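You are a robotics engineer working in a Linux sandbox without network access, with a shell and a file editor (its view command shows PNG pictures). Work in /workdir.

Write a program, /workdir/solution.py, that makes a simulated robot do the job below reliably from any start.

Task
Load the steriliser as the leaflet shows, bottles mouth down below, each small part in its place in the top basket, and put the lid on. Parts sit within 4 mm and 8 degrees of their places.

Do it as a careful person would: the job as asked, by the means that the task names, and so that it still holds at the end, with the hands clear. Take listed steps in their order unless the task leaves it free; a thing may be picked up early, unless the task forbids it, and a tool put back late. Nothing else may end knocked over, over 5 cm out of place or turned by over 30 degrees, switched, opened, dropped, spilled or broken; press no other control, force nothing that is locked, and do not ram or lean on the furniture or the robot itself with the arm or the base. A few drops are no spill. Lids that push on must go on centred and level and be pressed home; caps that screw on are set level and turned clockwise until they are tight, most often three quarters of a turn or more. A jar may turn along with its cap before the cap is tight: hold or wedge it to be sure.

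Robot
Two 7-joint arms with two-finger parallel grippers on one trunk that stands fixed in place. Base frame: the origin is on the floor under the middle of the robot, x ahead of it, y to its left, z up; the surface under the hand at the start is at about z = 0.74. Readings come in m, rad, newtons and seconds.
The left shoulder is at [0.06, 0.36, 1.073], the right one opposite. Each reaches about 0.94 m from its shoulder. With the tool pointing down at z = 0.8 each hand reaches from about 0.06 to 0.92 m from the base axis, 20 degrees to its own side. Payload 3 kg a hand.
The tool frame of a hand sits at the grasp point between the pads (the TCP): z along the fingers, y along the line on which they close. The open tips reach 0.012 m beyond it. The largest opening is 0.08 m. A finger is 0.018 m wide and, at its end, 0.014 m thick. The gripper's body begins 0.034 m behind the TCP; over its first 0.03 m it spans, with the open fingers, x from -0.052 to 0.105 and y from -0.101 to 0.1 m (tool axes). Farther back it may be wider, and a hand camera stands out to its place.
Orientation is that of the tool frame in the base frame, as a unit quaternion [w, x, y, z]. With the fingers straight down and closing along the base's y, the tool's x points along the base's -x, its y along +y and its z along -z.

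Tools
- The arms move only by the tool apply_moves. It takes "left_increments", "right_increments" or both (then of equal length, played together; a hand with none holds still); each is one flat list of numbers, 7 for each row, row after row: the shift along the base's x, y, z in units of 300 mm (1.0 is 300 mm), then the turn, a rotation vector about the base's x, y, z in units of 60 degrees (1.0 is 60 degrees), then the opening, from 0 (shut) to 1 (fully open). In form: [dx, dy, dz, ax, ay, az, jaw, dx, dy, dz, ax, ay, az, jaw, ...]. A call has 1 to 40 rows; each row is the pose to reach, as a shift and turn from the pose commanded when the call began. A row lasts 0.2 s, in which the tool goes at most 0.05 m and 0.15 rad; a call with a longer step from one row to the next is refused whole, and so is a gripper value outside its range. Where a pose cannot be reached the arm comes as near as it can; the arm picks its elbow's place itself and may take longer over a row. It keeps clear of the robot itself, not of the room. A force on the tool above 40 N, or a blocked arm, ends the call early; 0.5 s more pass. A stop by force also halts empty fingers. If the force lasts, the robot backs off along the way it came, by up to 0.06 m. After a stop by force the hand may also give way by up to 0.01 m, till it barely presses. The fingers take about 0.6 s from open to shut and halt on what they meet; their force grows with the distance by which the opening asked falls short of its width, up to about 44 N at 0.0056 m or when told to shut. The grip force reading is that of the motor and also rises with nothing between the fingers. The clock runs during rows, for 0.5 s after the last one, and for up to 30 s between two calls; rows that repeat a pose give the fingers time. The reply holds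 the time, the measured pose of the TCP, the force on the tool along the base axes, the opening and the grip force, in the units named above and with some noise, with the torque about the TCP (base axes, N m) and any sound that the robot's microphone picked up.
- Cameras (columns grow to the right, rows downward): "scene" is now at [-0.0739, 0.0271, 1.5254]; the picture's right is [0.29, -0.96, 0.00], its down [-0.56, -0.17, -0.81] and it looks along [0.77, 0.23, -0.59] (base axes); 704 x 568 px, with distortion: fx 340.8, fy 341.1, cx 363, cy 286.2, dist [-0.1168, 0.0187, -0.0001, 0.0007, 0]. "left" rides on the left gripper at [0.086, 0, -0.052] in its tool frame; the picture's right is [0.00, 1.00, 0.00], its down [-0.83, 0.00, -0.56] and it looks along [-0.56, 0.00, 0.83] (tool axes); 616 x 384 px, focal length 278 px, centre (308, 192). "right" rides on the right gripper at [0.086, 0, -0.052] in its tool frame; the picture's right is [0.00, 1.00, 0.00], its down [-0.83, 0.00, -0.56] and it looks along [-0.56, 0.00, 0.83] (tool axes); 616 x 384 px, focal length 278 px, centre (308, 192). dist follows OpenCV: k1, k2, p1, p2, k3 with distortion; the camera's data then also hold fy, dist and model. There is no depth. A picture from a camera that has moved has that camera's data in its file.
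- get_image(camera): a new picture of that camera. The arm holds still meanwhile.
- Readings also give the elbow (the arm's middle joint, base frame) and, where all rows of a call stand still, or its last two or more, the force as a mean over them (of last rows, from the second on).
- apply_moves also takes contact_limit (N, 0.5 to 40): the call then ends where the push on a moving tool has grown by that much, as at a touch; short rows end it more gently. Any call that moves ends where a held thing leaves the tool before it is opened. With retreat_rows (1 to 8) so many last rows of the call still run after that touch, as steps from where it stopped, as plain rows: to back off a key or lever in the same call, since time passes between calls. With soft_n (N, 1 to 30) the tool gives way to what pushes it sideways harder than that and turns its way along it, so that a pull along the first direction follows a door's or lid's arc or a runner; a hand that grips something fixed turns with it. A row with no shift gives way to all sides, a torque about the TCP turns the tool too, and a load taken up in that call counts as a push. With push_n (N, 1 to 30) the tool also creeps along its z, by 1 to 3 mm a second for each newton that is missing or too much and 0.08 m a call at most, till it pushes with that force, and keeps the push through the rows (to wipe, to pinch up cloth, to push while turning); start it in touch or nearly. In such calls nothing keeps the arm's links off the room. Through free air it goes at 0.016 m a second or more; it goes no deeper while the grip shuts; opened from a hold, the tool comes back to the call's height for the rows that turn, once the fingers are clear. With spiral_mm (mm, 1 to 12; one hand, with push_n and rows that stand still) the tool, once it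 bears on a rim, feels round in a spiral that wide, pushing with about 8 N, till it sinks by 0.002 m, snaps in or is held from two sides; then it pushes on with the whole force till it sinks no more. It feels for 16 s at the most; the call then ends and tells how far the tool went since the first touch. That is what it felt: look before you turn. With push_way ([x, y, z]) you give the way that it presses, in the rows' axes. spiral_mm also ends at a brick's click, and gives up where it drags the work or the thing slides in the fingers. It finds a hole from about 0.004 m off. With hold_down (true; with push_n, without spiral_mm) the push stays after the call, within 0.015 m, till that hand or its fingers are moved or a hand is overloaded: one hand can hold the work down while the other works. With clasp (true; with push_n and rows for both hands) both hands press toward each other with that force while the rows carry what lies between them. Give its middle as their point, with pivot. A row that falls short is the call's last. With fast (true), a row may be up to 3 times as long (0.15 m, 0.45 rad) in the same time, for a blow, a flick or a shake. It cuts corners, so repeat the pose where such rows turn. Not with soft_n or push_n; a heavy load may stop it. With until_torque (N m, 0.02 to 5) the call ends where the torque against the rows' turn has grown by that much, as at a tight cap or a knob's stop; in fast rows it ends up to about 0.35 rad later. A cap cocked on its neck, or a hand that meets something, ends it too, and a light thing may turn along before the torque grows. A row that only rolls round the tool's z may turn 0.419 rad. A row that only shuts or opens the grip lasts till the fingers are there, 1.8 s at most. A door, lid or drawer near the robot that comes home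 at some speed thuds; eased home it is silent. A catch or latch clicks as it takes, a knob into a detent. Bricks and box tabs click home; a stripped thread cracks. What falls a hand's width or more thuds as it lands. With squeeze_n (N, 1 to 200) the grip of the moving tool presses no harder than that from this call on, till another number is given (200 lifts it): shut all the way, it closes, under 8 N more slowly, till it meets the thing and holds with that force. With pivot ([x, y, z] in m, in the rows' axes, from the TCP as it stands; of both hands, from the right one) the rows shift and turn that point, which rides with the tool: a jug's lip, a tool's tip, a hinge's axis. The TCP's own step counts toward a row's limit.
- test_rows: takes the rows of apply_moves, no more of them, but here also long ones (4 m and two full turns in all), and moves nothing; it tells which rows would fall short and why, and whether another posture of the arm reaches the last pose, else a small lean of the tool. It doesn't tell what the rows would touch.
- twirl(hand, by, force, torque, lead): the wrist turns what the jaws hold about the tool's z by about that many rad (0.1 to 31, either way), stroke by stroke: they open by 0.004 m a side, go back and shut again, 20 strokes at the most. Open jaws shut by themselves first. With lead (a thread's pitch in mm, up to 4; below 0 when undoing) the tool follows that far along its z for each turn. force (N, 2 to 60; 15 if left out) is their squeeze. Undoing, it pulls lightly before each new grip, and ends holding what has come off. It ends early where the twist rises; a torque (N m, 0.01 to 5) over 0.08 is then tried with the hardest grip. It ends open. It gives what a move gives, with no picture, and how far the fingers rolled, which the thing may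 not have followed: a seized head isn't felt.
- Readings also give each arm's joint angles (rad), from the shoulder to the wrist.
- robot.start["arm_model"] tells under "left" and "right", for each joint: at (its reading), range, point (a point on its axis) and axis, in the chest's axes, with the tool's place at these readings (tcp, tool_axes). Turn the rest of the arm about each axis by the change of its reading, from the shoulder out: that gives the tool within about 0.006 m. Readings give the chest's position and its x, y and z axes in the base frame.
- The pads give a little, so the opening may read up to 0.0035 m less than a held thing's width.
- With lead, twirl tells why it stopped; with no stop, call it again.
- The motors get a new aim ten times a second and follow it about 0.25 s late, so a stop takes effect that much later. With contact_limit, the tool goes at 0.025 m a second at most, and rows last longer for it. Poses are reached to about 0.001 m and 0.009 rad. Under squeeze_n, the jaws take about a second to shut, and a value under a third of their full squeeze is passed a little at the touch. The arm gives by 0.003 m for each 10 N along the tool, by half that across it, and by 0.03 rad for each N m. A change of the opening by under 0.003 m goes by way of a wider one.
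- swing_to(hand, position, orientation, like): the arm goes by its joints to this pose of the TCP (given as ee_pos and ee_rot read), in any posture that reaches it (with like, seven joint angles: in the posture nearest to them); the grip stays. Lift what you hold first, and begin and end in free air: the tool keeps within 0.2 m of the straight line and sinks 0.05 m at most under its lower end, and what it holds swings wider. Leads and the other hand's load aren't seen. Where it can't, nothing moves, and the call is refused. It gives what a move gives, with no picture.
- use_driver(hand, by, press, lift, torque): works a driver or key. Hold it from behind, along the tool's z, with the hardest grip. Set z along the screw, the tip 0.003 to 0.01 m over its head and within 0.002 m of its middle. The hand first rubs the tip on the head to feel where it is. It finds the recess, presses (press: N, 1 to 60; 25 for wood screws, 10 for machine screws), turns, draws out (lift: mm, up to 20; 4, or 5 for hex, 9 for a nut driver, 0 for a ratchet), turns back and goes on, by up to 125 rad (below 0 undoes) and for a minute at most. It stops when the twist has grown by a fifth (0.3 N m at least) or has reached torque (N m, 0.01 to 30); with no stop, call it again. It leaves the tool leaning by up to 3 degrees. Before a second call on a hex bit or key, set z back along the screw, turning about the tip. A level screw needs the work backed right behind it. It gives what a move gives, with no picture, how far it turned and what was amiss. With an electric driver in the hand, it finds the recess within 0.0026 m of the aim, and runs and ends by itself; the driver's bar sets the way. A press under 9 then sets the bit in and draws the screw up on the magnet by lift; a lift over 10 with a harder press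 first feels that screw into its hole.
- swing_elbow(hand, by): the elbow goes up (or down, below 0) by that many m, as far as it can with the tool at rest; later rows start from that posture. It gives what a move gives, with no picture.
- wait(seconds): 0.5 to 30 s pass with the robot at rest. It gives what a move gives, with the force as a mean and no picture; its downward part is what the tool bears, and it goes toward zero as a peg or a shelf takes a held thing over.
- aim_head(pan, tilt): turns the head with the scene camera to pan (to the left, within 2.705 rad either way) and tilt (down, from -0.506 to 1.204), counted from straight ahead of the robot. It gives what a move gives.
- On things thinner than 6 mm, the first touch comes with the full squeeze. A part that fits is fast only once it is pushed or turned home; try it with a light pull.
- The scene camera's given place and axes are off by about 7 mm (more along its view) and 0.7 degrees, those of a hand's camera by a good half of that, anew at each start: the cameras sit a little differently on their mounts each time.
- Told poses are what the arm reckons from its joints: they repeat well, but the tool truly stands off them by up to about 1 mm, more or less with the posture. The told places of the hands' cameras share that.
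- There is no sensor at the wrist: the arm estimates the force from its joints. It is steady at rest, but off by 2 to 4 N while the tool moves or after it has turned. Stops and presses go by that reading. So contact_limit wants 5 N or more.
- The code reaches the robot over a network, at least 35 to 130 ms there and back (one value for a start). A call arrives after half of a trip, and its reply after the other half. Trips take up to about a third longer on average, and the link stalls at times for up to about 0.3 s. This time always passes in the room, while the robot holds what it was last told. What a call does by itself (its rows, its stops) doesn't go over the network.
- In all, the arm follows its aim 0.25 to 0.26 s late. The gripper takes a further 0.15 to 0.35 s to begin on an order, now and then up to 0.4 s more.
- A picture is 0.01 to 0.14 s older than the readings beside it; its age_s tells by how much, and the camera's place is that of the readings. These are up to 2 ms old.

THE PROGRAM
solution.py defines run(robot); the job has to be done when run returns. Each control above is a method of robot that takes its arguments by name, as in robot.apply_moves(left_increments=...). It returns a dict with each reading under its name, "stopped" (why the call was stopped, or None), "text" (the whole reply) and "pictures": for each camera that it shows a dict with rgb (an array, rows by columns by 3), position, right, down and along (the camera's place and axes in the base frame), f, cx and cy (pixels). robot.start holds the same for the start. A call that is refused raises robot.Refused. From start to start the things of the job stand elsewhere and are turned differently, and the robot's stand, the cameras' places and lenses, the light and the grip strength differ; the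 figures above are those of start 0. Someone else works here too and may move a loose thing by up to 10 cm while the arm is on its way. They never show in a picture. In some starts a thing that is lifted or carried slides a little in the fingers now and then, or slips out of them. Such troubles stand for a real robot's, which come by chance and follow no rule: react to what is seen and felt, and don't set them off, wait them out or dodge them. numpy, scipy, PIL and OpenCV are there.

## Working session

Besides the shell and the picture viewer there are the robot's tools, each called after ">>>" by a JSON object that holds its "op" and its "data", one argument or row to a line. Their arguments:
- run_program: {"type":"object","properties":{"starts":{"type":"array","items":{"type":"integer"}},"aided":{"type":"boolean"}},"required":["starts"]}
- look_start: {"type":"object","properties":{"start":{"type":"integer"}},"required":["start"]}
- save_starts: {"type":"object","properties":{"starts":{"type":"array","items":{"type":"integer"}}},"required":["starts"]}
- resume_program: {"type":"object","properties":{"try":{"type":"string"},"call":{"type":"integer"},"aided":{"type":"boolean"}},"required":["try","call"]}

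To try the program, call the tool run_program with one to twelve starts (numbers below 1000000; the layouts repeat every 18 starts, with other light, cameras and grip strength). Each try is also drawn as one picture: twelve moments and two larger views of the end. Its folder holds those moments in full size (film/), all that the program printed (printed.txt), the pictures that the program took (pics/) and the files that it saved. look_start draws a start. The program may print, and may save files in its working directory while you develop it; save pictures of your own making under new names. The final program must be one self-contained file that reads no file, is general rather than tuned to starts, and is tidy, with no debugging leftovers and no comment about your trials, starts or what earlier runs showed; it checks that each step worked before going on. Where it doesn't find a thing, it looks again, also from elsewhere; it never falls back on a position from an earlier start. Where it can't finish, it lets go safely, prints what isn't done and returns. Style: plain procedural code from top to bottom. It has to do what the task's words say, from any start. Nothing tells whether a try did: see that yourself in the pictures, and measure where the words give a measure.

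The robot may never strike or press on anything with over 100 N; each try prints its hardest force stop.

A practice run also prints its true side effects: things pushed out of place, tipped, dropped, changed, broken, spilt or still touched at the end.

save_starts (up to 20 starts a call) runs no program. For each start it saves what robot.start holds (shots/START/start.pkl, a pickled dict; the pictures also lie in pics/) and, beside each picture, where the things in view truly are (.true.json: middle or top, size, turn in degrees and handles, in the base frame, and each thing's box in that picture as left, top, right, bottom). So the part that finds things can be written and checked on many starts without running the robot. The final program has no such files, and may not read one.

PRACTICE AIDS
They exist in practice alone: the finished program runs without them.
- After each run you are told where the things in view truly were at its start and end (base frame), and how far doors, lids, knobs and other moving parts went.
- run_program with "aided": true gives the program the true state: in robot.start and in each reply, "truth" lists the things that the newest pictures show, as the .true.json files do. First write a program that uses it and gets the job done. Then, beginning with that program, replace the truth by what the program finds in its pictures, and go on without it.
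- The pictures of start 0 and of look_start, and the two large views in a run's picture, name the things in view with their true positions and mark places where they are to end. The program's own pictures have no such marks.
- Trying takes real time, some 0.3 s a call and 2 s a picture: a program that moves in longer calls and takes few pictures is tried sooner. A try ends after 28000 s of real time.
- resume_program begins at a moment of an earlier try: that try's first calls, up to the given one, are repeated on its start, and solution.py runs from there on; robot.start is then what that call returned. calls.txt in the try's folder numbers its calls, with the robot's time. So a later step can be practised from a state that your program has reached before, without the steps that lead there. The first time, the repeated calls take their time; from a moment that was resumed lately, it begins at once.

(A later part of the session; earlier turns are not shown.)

View /workdir/runs/002_start0/film.png

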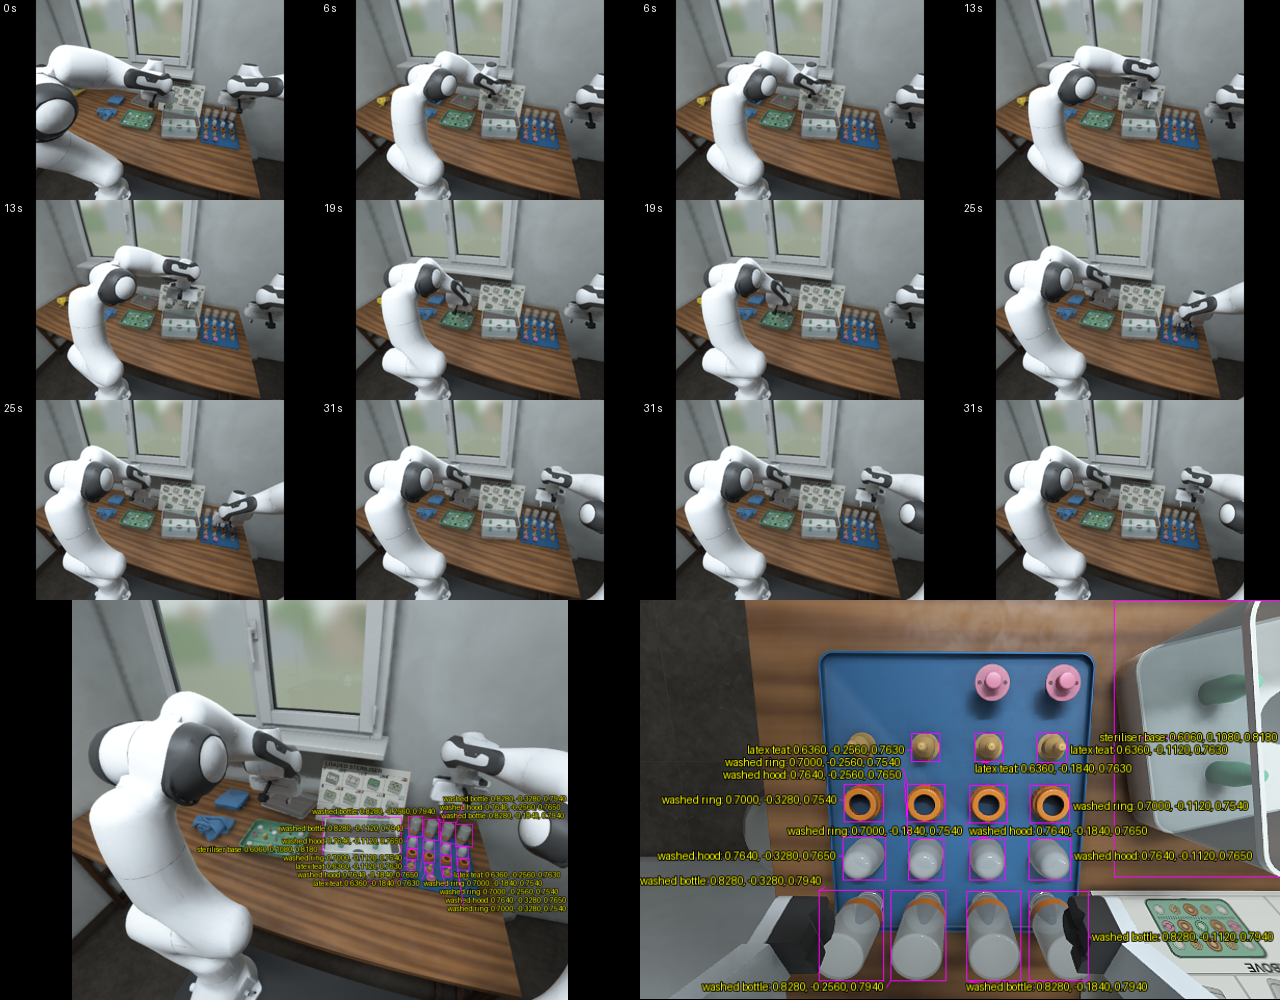

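```bash
cd /workdir; cat > dev/mont.py <<'EOF'
import sys
from PIL import Image, ImageDraw
def mont(files,out,cols=2,scale=1.5,rot=True,label=True):
    ims=[Image.open(f).convert('RGB') for f in files]
    if rot: ims=[i.rotate(180) for i in ims]
    w,h=ims[0].size; w=int(w*scale);h=int(h*scale)
    rows=(len(ims)+cols-1)//cols
    M=Image.new('RGB',(w*cols,h*rows))
    for k,i in enumerate(ims):
        i=i.resize((w,h),Image.LANCZOS)
        if label: ImageDraw.Draw(i).text((3,3),files[k].split('/')[-1],fill=(255,255,0))
        M.paste(i,((k%cols)*w,(k//cols)*h))
    M.save(out)
if __name__=='__main__':
    mont(sys.argv[4:],sys.argv[1],int(sys.argv[2]),float(sys.argv[3]))
EOF
P=runs/002_start0/pics
python3 dev/mont.py pics/a.png 2 1.6 $P/003_left.png $P/005_left.png $P/012_left.png $P/014_left.png
python3 dev/mont.py pics/b.png 2 1.6 $P/017_left.png $P/019_left.png $P/022_left.png $P/024_left.png
python3 dev/mont.py pics/c.png 2 1.6 $P/026_left.png $P/030_right.png $P/032_right.png $P/034_right.png
python3 -c "
import pickle
S=pickle.load(open('runs/002_start0/shots.pkl','rb'))
for s in S: print([t['name'][-6:] for t in s['truth']], s['taken'])
"
```

```text
['r base', 'bottle', 'd hood', 'd ring', 'x teat', 'bottle', 'd hood', 'd ring', 'x teat', 'bottle', 'd hood', 'd ring', 'x teat', 'bottle', 'd hood', 'd ring'] 
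['r base', 'bottle', 'd hood', 'd ring', 'x teat', 'bottle', 'd hood', 'd ring', 'x teat', 'bottle', 'd hood', 'd ring', 'x teat', 'bottle', 'd hood', 'd ring'] 
['r base', 'bottle', 'd hood', 'd ring', 'x teat', 'bottle', 'd hood', 'd ring', 'x teat', 'bottle', 'd hood', 'd ring', 'x teat', 'bottle', 'd hood', 'd ring'] 
['r base', 'bottle', 'd hood', 'd ring', 'x teat', 'bottle', 'd hood', 'd ring', 'x teat', 'bottle', 'd hood', 'd ring', 'x teat', 'bottle', 'd hood', 'd ring'] 
['r base', 'bottle', 'd hood', 'd ring', 'x teat', 'bottle', 'd hood', 'd ring', 'x teat', 'bottle', 'd hood', 'd ring', 'x teat', 'bottle', 'd hood', 'd ring'] 
['r base', 'bottle', 'd hood', 'd ring', 'x teat', 'bottle', 'd hood', 'd ring', 'x teat', 'bottle', 'd hood', 'd ring', 'x teat', 'bottle', 'd hood', 'd ring'] 
['r base', 'bottle', 'd hood', 'd ring', 'x teat', 'bottle', 'd hood', 'd ring', 'x teat', 'bottle', 'd hood', 'd ring', 'x teat', 'bottle', 'd hood', 'd ring'] 
['r base', 'bottle', 'd hood', 'd ring', 'x teat', 'bottle', 'd hood', 'd ring', 'x teat', 'bottle', 'd hood', 'd ring', 'x teat', 'bottle', 'd hood', 'd ring'] 
['r base', 'bottle', 'd hood', 'd ring', 'x teat', 'bottle', 'd hood', 'd ring', 'x teat', 'bottle', 'd hood', 'd ring', 'x teat', 'bottle', 'd hood', 'd ring'] 
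['r base', 'bottle', 'd hood', 'd ring', 'x teat', 'bottle', 'd hood', 'd ring', 'x teat', 'bottle', 'd hood', 'd ring', 'x teat', 'bottle', 'd hood', 'd ring'] 
['r base', 'bottle', 'd hood', 'd ring', 'x teat', 'bottle', 'd hood', 'd ring', 'x teat', 'bottle', 'd hood', 'd ring', 'x teat', 'bottle', 'd hood', 'd ring'] 
['r base', 'bottle', 'd hood', 'd ring', 'x teat', 'bottle', 'd hood', 'd ring', 'x teat', 'bottle', 'd hood', 'd ring', 'x teat', 'bottle', 'd hood', 'd ring'] 
['r base', 'bottle', 'd hood', 'd ring', 'x teat', 'bottle', 'd hood', 'd ring', 'x teat', 'bottle', 'd hood', 'd ring', 'x teat', 'bottle', 'd hood', 'd ring'] 
['r base', 'bottle', 'd hood', 'd ring', 'x teat', 'bottle', 'd hood', 'd ring', 'x teat', 'bottle', 'd hood', 'd ring', 'x teat', 'bottle', 'd hood', 'd ring'] 
['r base', 'bottle', 'd hood', 'd ring', 'x teat', 'bottle', 'd hood', 'd ring', 'x teat', 'bottle', 'd hood', 'd ring', 'x teat', 'bottle', 'd hood', 'd ring'] 
```

View /workdir/pics/a.png

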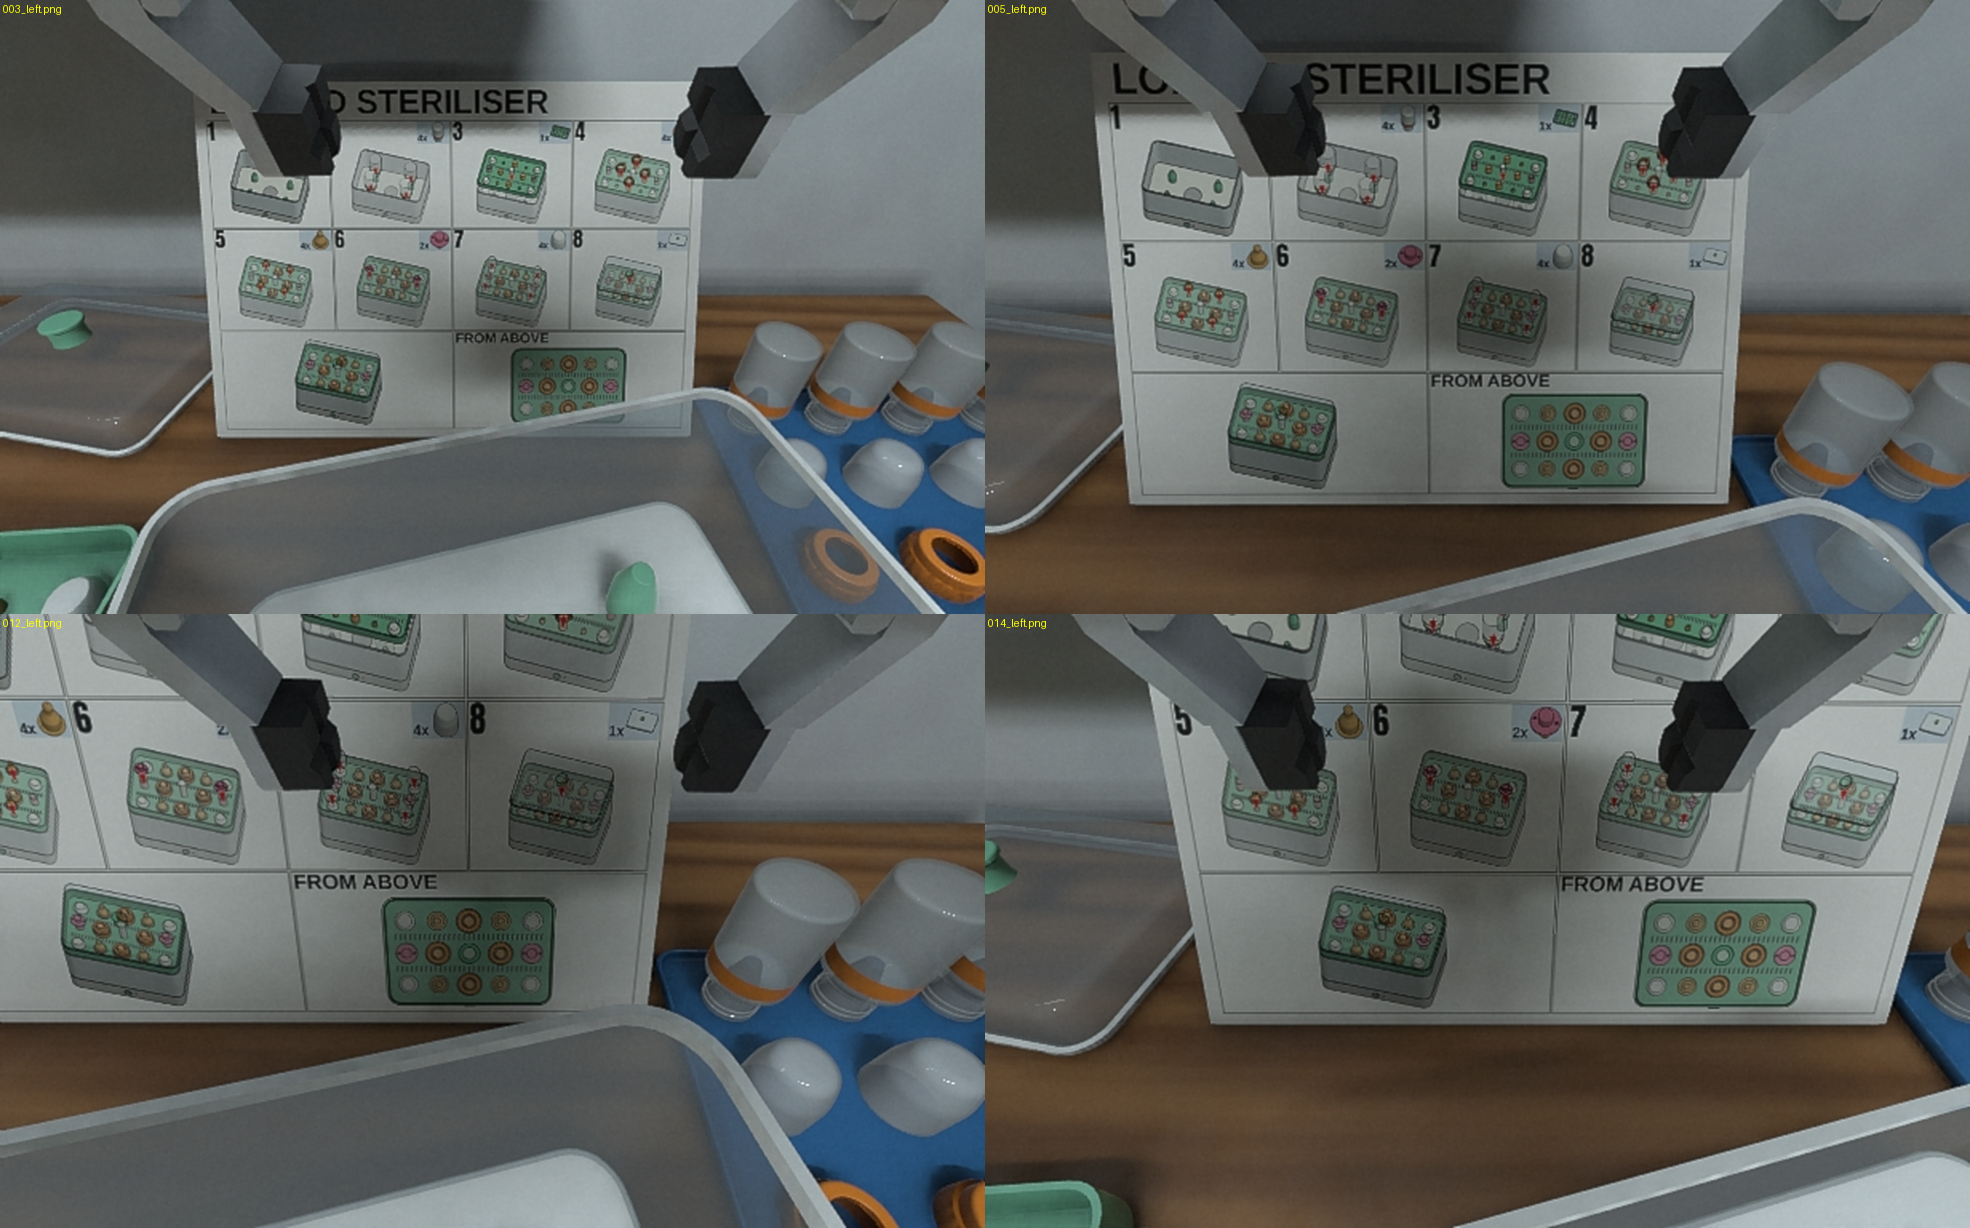

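View /workdir/pics/b.png

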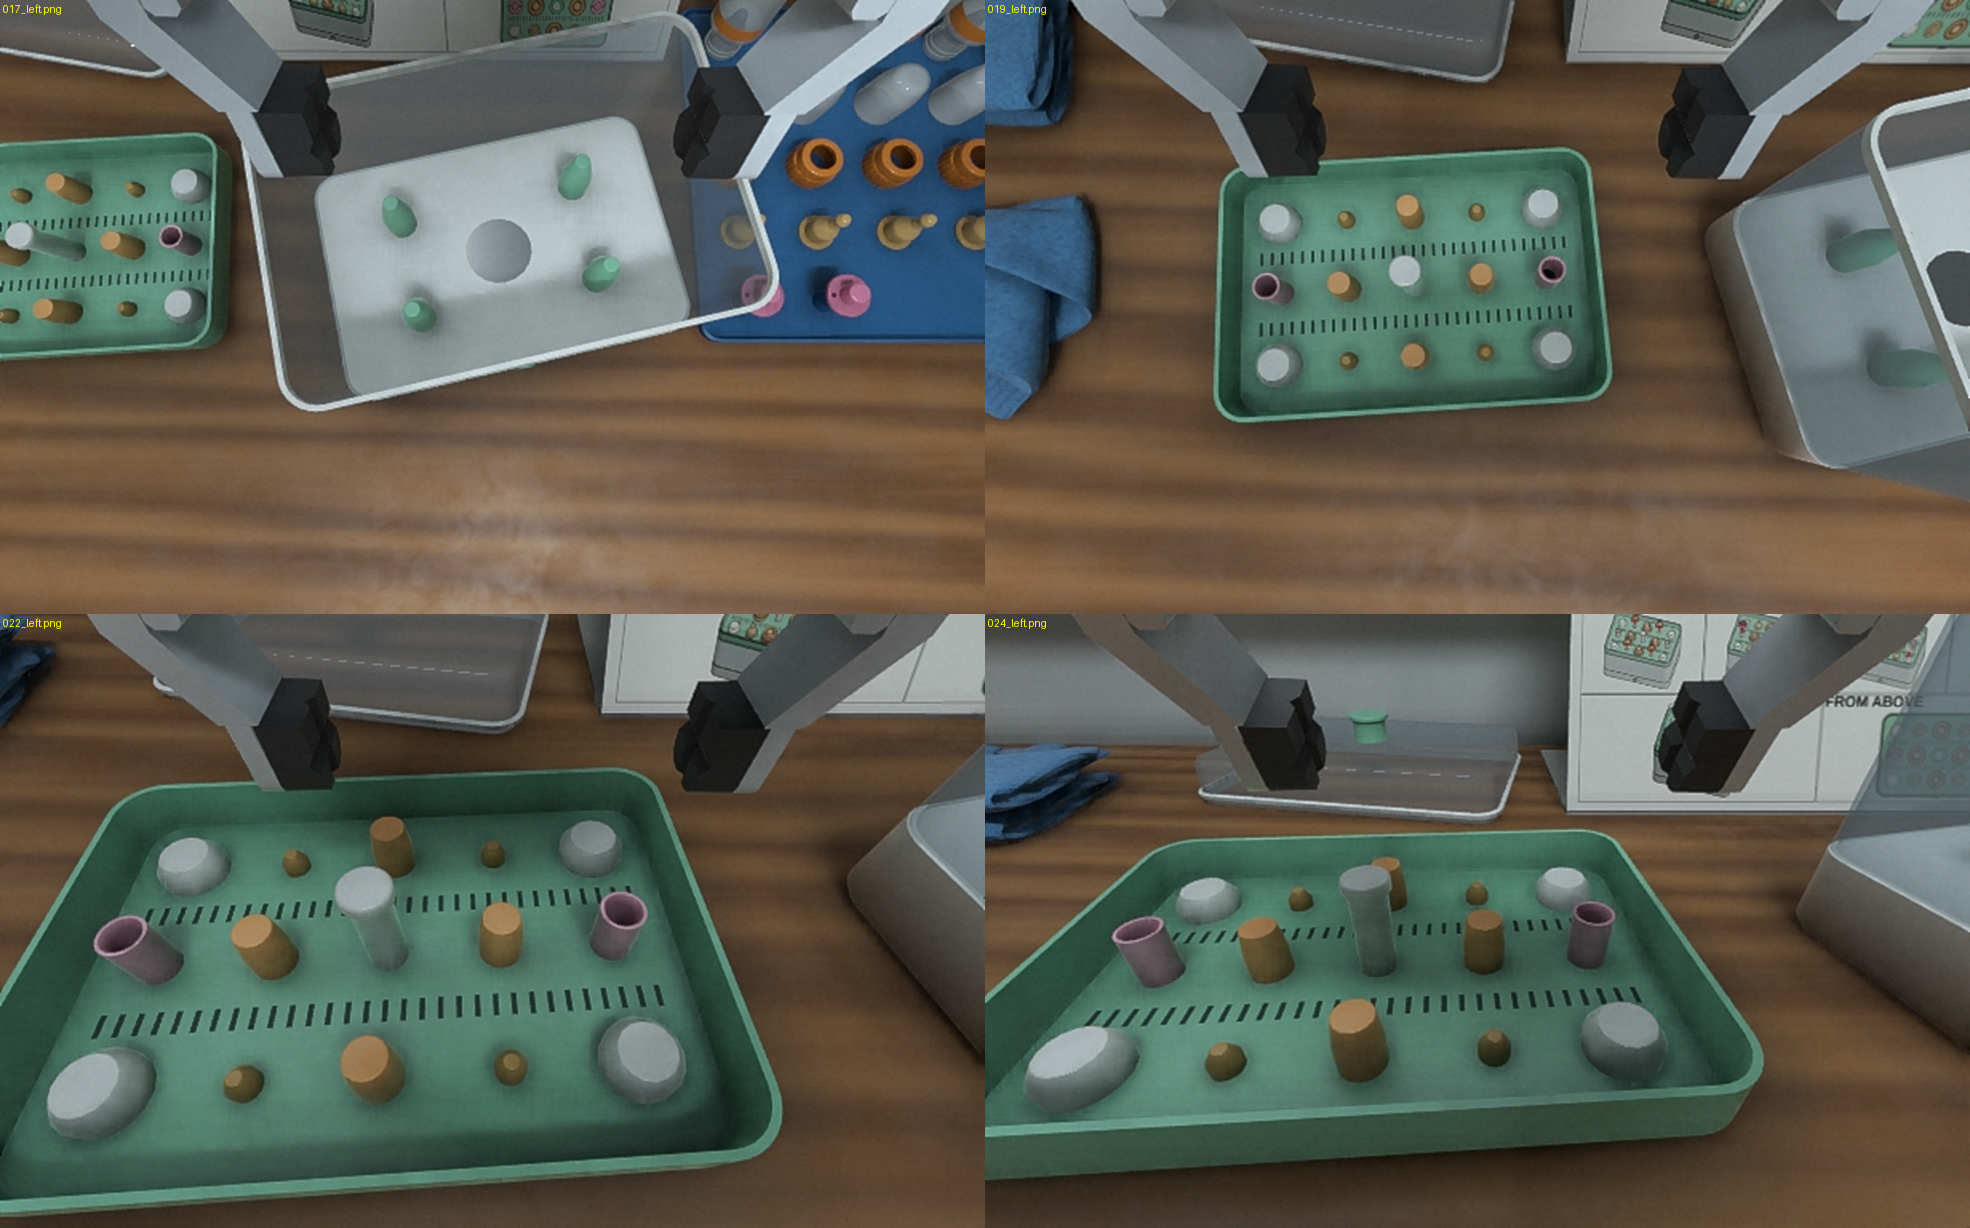

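View /workdir/pics/c.png

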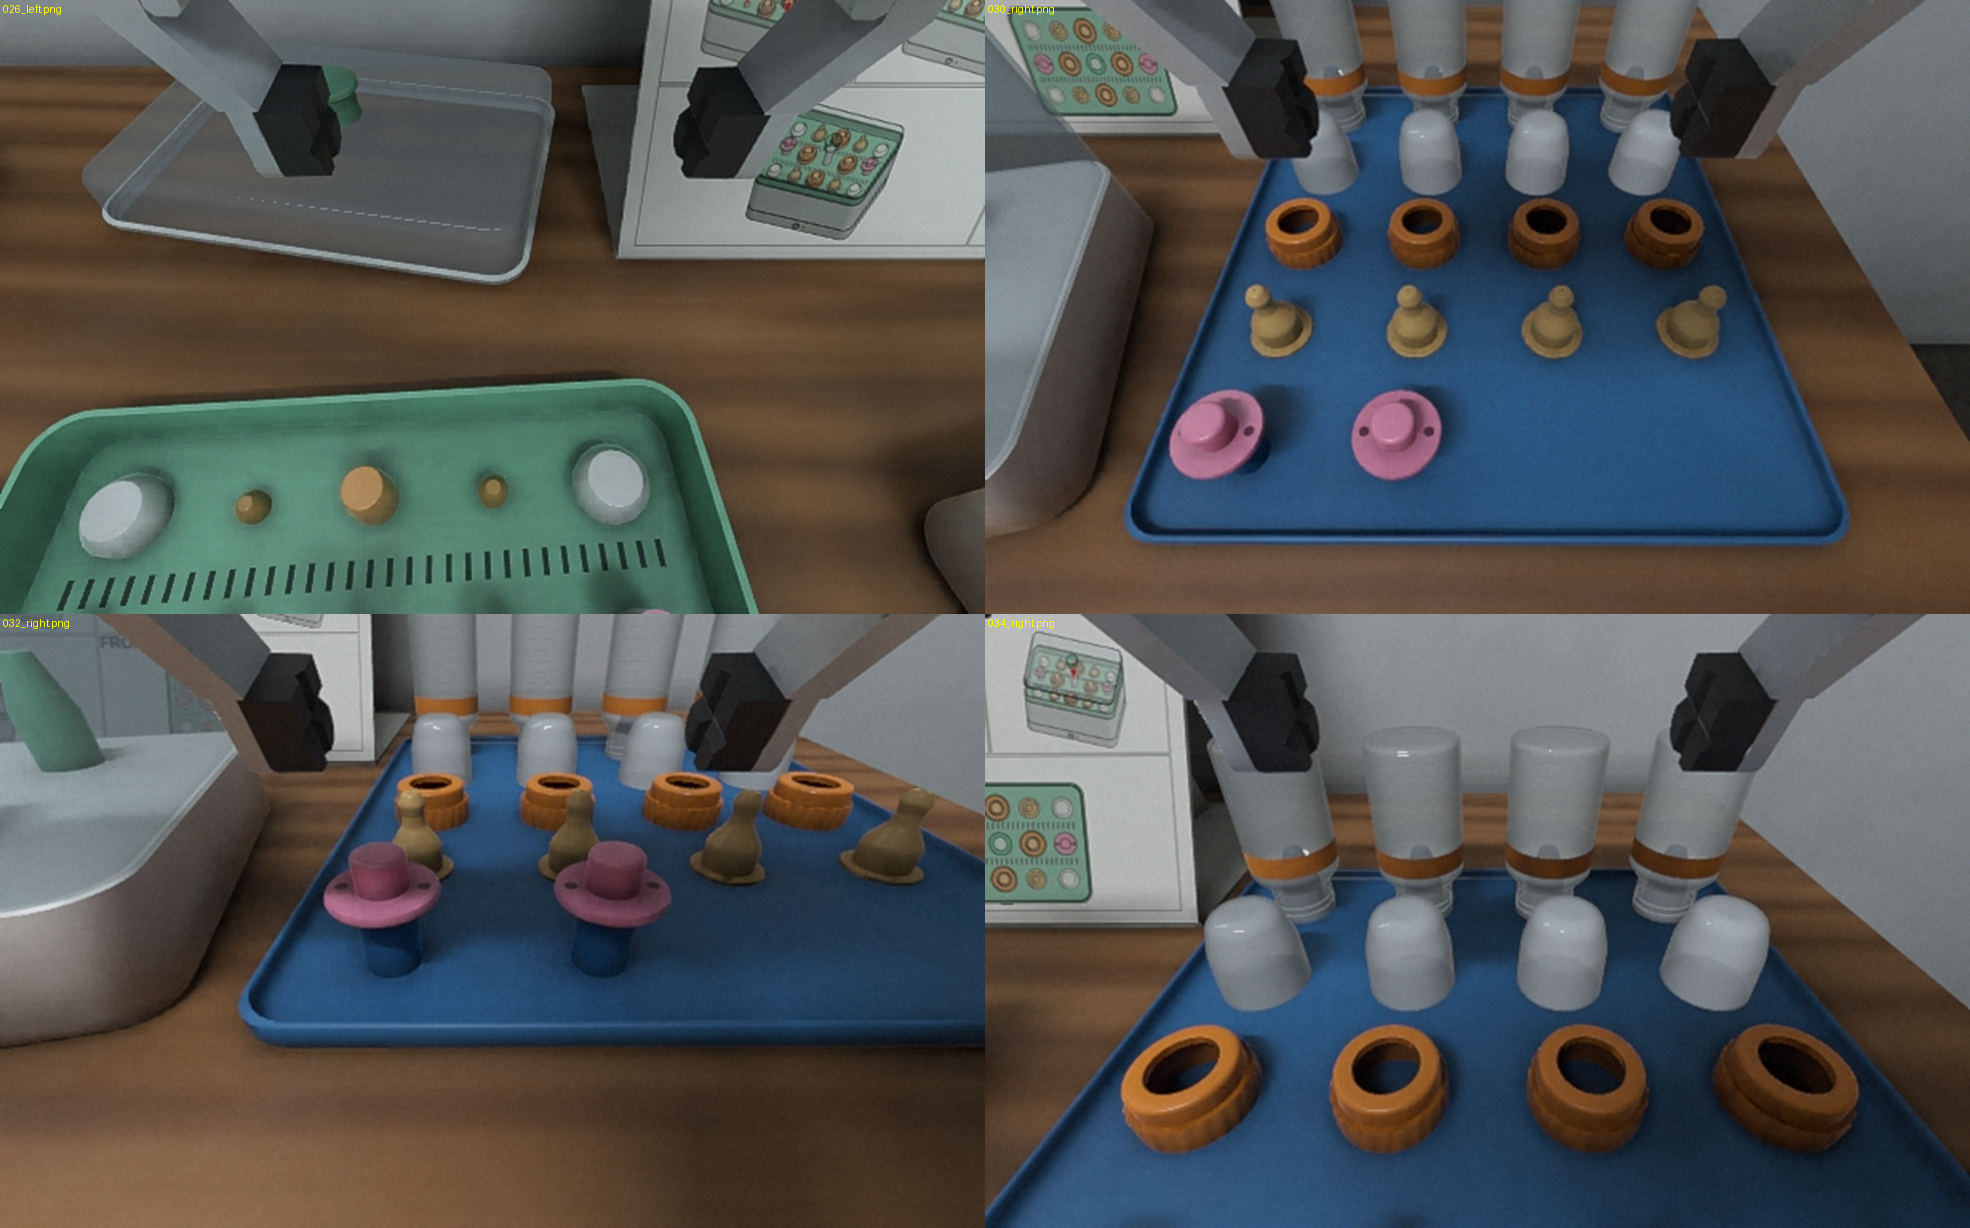

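```bash
cd /workdir; cat > dev/explore_head.py <<'EOF'
import numpy as np, pickle, json
from scipy.spatial.transform import Rotation as Rot
DOWN = Rot.from_quat([0,1,0,0])
Ry=lambda a: Rot.from_euler('y',a,degrees=True)
Rz=lambda a: Rot.from_euler('z',a,degrees=True)
Rx=lambda a: Rot.from_euler('x',a,degrees=True)
cmd={}; shots=[]; RB=[None]; jaw={'left':1.0,'right':1.0}; last=[None]
def init(robot):
    RB[0]=robot; st=robot.start; last[0]=st
    for h in ('left','right'):
        q = st[h+'_ee_rot']
        cmd[h] = [np.array(st[h+'_ee_pos']), Rot.from_quat([q[1],q[2],q[3],q[0]])]
        jaw[h]=min(1.0,st[h+'_grip_width']/0.0799)
def go(h, p, R=None, j=None, step=0.04, hold=0, **kw):
    p0,R0 = cmd[h]
    if R is None: R=R0
    if j is not None: jaw[h]=j
    d = np.array(p)-p0; w = (R*R0.inv()).as_rotvec()
    n = int(max(np.linalg.norm(d)/step, np.linalg.norm(w)/0.12))+1
    rows=[]
    for i in list(range(1,n+1))+[n]*hold:
        rows += list(d*i/n/0.3)+list(w*i/n/(np.pi/3))+[jaw[h]]
    r = RB[0].apply_moves(**{h+'_increments':[float(x) for x in rows]},**kw)
    last[0]=r
    q=r[h+'_ee_rot']; Rm=Rot.from_quat([q[1],q[2],q[3],q[0]])
    err=np.array(r[h+'_ee_pos'])-p
    if r['stopped'] or np.linalg.norm(err)>0.004: cmd[h]=[np.array(r[h+'_ee_pos']),Rm]
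    else: cmd[h]=[np.array(p,float),R]
    extra=[l for l in r['text'].split('\n') if not any(l.startswith(k) for k in ('left_','right_','chest','head','time_s','left joints','right joints'))]
    print(h[0],'t%.1f'%r['time_s'],np.round(p,4),'err',np.round(err*1000,1),'rot %.1f'%np.degrees((Rm*R.inv()).magnitude()),'F',r[h+'_wrist_force'],'w',r[h+'_grip_width'],r[h+'_grip_force'],r['stopped'],extra)
    return r
def snap(h,tag=''):
    r = RB[0].get_image(camera=h)
    p=r['pictures'][h]; p['cam']=h; p['tag']=tag; p['state']={k:v for k,v in last[0].items() if k not in('pictures','text','arm_model')}; p['truth']=r.get('truth')
    shots.append(p); print('snap',len(shots)-1,h,tag)
def view(h,target,dist,yaw,off,tag=''):
    """camera looks at target from dist, off degrees from the vertical"""
    R=Rz(yaw)*Ry(34-off)*DOWN
    along=R.apply([-0.56,0,0.83]); along/=np.linalg.norm(along)
    c=np.array(target)-along*dist
    go(h,c-R.apply([0.086,0,-0.052]),R,hold=1); snap(h,tag)
def save(): pickle.dump(shots,open('shots.pkl','wb'))
EOF
cat dev/explore_head.py > solution.py; cat >> solution.py <<'EOF'
def run(robot):
    init(robot)
    go('right',[0.45,-0.4,1.07],DOWN)
    B=[0.61,0.44,0.75]
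    go('left',[0.55,0.44,1.05],DOWN)
    for yaw,off,d in [(0,34,0.25),(60,34,0.25),(120,30,0.25),(0,10,0.25),(-60,34,0.25),(0,0,0.3),(0,55,0.26),(40,60,0.30),(0,34,0.21)]:
        view('left',B,d,yaw,off,'basket')
    go('left',[0.6,0.44,1.0],DOWN)
    L=[0.84,0.43,0.76]
    for yaw,off,d in [(0,34,0.3),(0,50,0.25),(30,50,0.27),(0,62,0.27)]:
        view('left',L,d,yaw,off,'lid')
    go('left',[0.6,0.4,1.05],DOWN)
    S=[0.606,0.108,0.82]
    for yaw,off,d in [(13,34,0.3),(13,15,0.27),(-50,30,0.28),(-77,25,0.28),(13,55,0.34),(50,34,0.3)]:
        view('left',S,d,yaw,off,'base')
    go('left',[0.45,0.45,1.07],DOWN)
    M=[0.68,-0.22,0.75]
    for yaw,off,d in [(0,34,0.28),(60,34,0.28),(90,30,0.28),(0,10,0.3),(-60,30,0.3),(0,55,0.26)]:
        view('right',M,d,yaw,off,'mat')
    view('right',[0.6,-0.22,0.76],0.18,0,50,'soother')
    view('right',[0.7,-0.22,0.76],0.18,0,45,'ring')
    view('right',[0.8,-0.22,0.79],0.21,0,50,'bottle')
    go('right',[0.5,-0.22,1.05],DOWN)
    for yaw,off,d in [(13,34,0.3),(60,30,0.3)]:
        view('right',S,d,yaw,off,'base')
    save()
EOF
```

```text
(no output)
```

>>> {"op": "run_program", "data": {
  "starts": [0]
}}

```text
start 0: the program ran to its end; ended at 88 s after 66 calls; force stops 0; side effects: none; picture: runs/003_start0/film.png
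truly, at the start (base frame, m): steriliser base middle [0.606, 0.108, 0.818], turned -77.0 degrees; washed bottle middle [0.828, -0.112, 0.794], turned -90.0 degrees; washed hood middle [0.764, -0.112, 0.765], turned -90.0 degrees; washed ring middle [0.7, -0.112, 0.754], turned -90.0 degrees; latex teat middle [0.636, -0.112, 0.763], turned -90.0 degrees; washed bottle middle [0.828, -0.184, 0.794], turned -90.0 degrees; washed hood middle [0.764, -0.184, 0.765], turned -90.0 degrees; washed ring middle [0.7, -0.184, 0.754], turned -90.0 degrees; latex teat middle [0.636, -0.184, 0.763], turned -90.0 degrees; washed bottle middle [0.828, -0.256, 0.794], turned -90.0 degrees; washed hood middle [0.764, -0.256, 0.765], turned -90.0 degrees; washed ring middle [0.7, -0.256, 0.754], turned -90.0 degrees; latex teat middle [0.636, -0.256, 0.763], turned -90.0 degrees; washed bottle middle [0.828, -0.328, 0.794], turned -90.0 degrees; washed hood middle [0.764, -0.328, 0.765], turned -90.0 degrees; washed ring middle [0.7, -0.328, 0.754], turned -90.0 degrees
truly, at the end (base frame, m): steriliser base middle [0.606, 0.108, 0.818], turned -77.0 degrees; washed bottle middle [0.828, -0.112, 0.794], turned -90.0 degrees; washed hood middle [0.764, -0.112, 0.765], turned -90.0 degrees; washed ring middle [0.7, -0.112, 0.754], turned -90.0 degrees; latex teat middle [0.636, -0.112, 0.763], turned -90.0 degrees; washed bottle middle [0.828, -0.184, 0.794], turned -90.0 degrees; washed hood middle [0.764, -0.184, 0.765], turned -90.0 degrees; washed ring middle [0.7, -0.184, 0.754], turned -90.0 degrees; latex teat middle [0.636, -0.184, 0.763], turned -90.0 degrees; washed bottle middle [0.828, -0.256, 0.794], turned -90.0 degrees; washed hood middle [0.764, -0.256, 0.765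], turned -90.0 degrees; washed ring middle [0.7, -0.256, 0.754], turned -90.0 degrees; latex teat middle [0.636, -0.256, 0.763], turned -90.0 degrees; washed bottle middle [0.828, -0.328, 0.794], turned -90.0 degrees; washed hood middle [0.764, -0.328, 0.765], turned -90.0 degrees; washed ring middle [0.7, -0.328, 0.754], turned -90.0 degrees
.4 F [-1.5, 1.8, 0.2] w 0.0799 0.1 None []
snap 11 left lid
l t40.0 [0.7019 0.43   0.8812] err [ 0.2 -0.3  0.5] rot 0.2 F [-0.5, 2.3, -1.7] w 0.0799 0.0 None []
snap 12 left lid
l t41.9 [0.6  0.4  1.05] err [-0.1  0.  -0.2] rot 0.2 F [0.8, 0.1, -0.2] w 0.0799 0.1 None []
l t44.5 [0.5263 0.0896 1.0167] err [ 0.1 -0.4 -0.5] rot 0.1 F [0.0, 0.4, -0.1] w 0.0799 0.1 None []
snap 13 left base
l t46.0 [0.6006 0.1068 1.0036] err [0.2 0.1 0.2] rot 0.4 F [0.0, -1.6, 1.5] w 0.0799 0.0 None []
snap 14 left base
l t49.0 [0.5688 0.1523 1.0046] err [ 0.2 -0.4 -0.5] rot 0.3 F [1.9, 1.3, -1.6] w 0.0799 0.1 None []
snap 15 left base
l t50.7 [0.5967 0.1485 1.0089] err [-0.3 -0.2  0.2] rot 0.3 F [2.9, 2.9, -2.3] w 0.0799 0.0 None []
snap 16 left base
l t54.4 [0.431  0.0676 0.9973] err [ 0.5 -0.2 -0.4] rot 0.2 F [0.4, 1.6, -0.8] w 0.0799 0.0 None []
snap 17 left base
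l t56.7 [0.5534 0.0453 1.0167] err [-0.2  0.2  0.3] rot 0.2 F [-1.8, -0.9, 1.5] w 0.0799 0.1 None []
snap 18 left base
l t59.6 [0.45 0.45 1.07] err [-0.6  0.1  0. ] rot 0.4 F [0.1, -1.3, -0.8] w 0.0799 0.0 None []
r t62.0 [ 0.6094 -0.22    0.9301] err [-0.6  0.  -0.4] rot 0.1 F [0.1, 0.6, 1.2] w 0.0799 0.1 None []
snap 19 right mat
r t64.7 [ 0.6447 -0.2811  0.9301] err [ 0.1 -0.9 -0.3] rot 0.3 F [0.2, 1.7, 1.4] w 0.0799 0.0 None []
snap 20 right mat
r t66.6 [ 0.68   -0.2779  0.9346] err [-0.8 -0.1  0.1] rot 0.1 F [0.0, 0.5, 2.4] w 0.0799 0.0 None []
snap 21 right mat
r t70.3 [ 0.6853 -0.22    0.963 ] err [-0.4 -0.3 -0.1] rot 0.3 F [0.7, 0.2, -0.2] w 0.0799 0.0 None []
snap 22 right mat
r t73.2 [ 0.6461 -0.1612  0.9519] err [-0.2 -0.2 -0. ] rot 0.2 F [0.9, 0.7, -1.4] w 0.0799 0.0 None []
snap 23 right mat
r t76.2 [ 0.5659 -0.22    0.8814] err [-0.8 -0.2 -0.1] rot 0.1 F [0.4, 0.1, 0.2] w 0.0799 0.1 None []
snap 24 right mat
r t77.3 [ 0.5591 -0.22    0.8494] err [-0.6  0.3 -0.1] rot 0.0 F [0.6, 0.0, 0.2] w 0.0799 0.1 None []
snap 25 right soother
r t78.8 [ 0.667  -0.22    0.8526] err [-0.1 -0.3 -0.1] rot 0.2 F [0.0, 0.9, 0.7] w 0.0799 0.0 None []
snap 26 right ring
r t80.3 [ 0.7361 -0.22    0.8987] err [-0.1 -0.3 -0.2] rot 0.3 F [-0.3, 0.9, 0.6] w 0.0799 0.0 None []
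snap 27 right bottle
r t82.6 [ 0.5  -0.22  1.05] err [-0.4 -1.   0.3] rot 0.4 F [1.4, -0.7, 0.1] w 0.0799 0.1 None []
r t85.2 [0.5263 0.0896 1.0167] err [-0.3  0.1  0.2] rot 0.2 F [-0.1, -0.3, 1.0] w 0.0799 0.1 None []
snap 28 right base
r t87.5 [0.5721 0.0492 1.0219] err [-0.1 -0.3  0.1] rot 0.2 F [0.2, -0.1, 0.3] w 0.0799 0.0 None []
snap 29 right base
```

```bash
cd /workdir; cat > dev/lib.py <<'EOF'
import numpy as np, pickle, cv2
from scipy.spatial.transform import Rotation as Rot
from PIL import Image, ImageDraw
def load(run): return pickle.load(open(f'/workdir/runs/{run}/shots.pkl','rb'))
def sheet(imgs,out,cols=3,scale=1.0,labels=None,rot=True):
    ims=[Image.fromarray(np.ascontiguousarray(i)) for i in imgs]
    if rot: ims=[i.rotate(180) for i in ims]
    w=int(max(i.size[0] for i in ims)*scale);h=int(max(i.size[1] for i in ims)*scale)
    rows=(len(ims)+cols-1)//cols
    M=Image.new('RGB',(w*cols,h*rows))
    for k,i in enumerate(ims):
        i=i.resize((int(i.size[0]*scale),int(i.size[1]*scale)),Image.LANCZOS)
        ImageDraw.Draw(i).text((3,3),str(labels[k] if labels else k),fill=(255,255,0))
        M.paste(i,((k%cols)*w,(k//cols)*h))
    M.save(out)
def axes(p):
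    A=np.array([p['right'],p['down'],p['along']],float).T
    u,_,vt=np.linalg.svd(A); return u@vt
def campose(p,he):
    R=axes(p); return R@Rot.from_rotvec(he[:3]).as_matrix(), np.array(p['position'])+R@he[3:6]
def proj(p,he,X):
    R,c=campose(p,he); Y=(np.atleast_2d(X)-c)@R
    return np.c_[p['f']*Y[:,0]/Y[:,2]+p['cx'],p['f']*Y[:,1]/Y[:,2]+p['cy']]
EOF
python3 -c "
import sys; sys.path.insert(0,'dev')
from lib import *
S=load('003_start0')
sheet([s['rgb'] for s in S],'pics/a.png',5,0.62)
print(S[0]['position'],S[0]['right'],S[0]['down'],S[0]['state']['left_ee_pos'],S[0]['state']['left_ee_rot'],S[0]['f'])
"; grep -v snap runs/003_start0/printed.txt | head -16
```

```text
[0.4698 0.4389 0.957 ] [-0.0015  1.     -0.0018] [0.826  0.0023 0.5637] [0.5561, 0.4398, 0.9053] [0.001, -0.001, 1.0, 0.0] 277.5
r t1.8 [ 0.45 -0.4   1.07] err [-1.1 -0.5  0. ] rot 0.2 F [-0.6, 2.0, 0.6] w 0.0799 0.1 None []
l t4.4 [0.55 0.44 1.05] err [ 0.1 -1.2  0.3] rot 0.2 F [0.6, 1.1, -0.6] w 0.0799 0.1 None []
l t6.7 [0.5562 0.44   0.9052] err [-0.1 -0.2  0.1] rot 0.2 F [0.7, 0.4, -0.6] w 0.0799 0.0 None []
l t9.4 [0.5831 0.3934 0.9052] err [ 0.4 -0.4 -0.1] rot 0.3 F [-2.0, 0.6, 1.4] w 0.0799 0.0 None []
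l t12.2 [0.6314 0.4029 0.9086] err [-0.2  0.   0.2] rot 0.2 F [-3.4, -1.7, 1.9] w 0.0799 0.1 None []
l t16.7 [0.624  0.44   0.9137] err [ 0.2 -0.2  0.2] rot 0.2 F [1.4, -1.4, 0.4] w 0.0799 0.2 None []
l t19.6 [0.5831 0.4866 0.9052] err [ 0.1 -0.2 -0.4] rot 0.5 F [2.7, 1.9, -2.0] w 0.0799 0.1 None []
l t22.5 [0.6522 0.44   0.9588] err [-0.1 -0.5 -0.4] rot 0.2 F [0.6, -1.1, 1.5] w 0.0799 0.1 None []
l t25.3 [0.4959 0.44   0.8814] err [-0.2  0.1  0.3] rot 0.2 F [-0.2, 2.4, -1.2] w 0.0799 0.1 None []
l t28.9 [0.4876 0.3373 0.8909] err [ 0.7 -0.4 -0. ] rot 0.2 F [-0.5, 2.0, 0.2] w 0.0799 0.0 None []
l t31.2 [0.5785 0.44   0.8721] err [ 0.3 -0.3  0. ] rot 0.3 F [-0.5, 1.5, -0.4] w 0.0799 0.1 None []
l t32.8 [0.6  0.44 1.  ] err [-0.3 -0.7 -0.3] rot 0.3 F [0.2, 0.6, -1.3] w 0.0799 0.2 None []
l t34.6 [0.7582 0.43   0.9567] err [ 0.1 -0.6 -0.5] rot 0.2 F [0.1, 0.6, -0.2] w 0.0799 0.1 None []
l t36.2 [0.7455 0.43   0.8944] err [-0.2  0.   0.1] rot 0.2 F [0.1, 2.0, -1.3] w 0.0799 0.1 None []
l t38.1 [0.7449 0.3751 0.9072] err [ 0.3 -0.8  0.3] rot 0.4 F [-1.5, 1.8, 0.2] w 0.0799 0.1 None []
l t40.0 [0.7019 0.43   0.8812] err [ 0.2 -0.3  0.5] rot 0.2 F [-0.5, 2.3, -1.7] w 0.0799 0.0 None []
```

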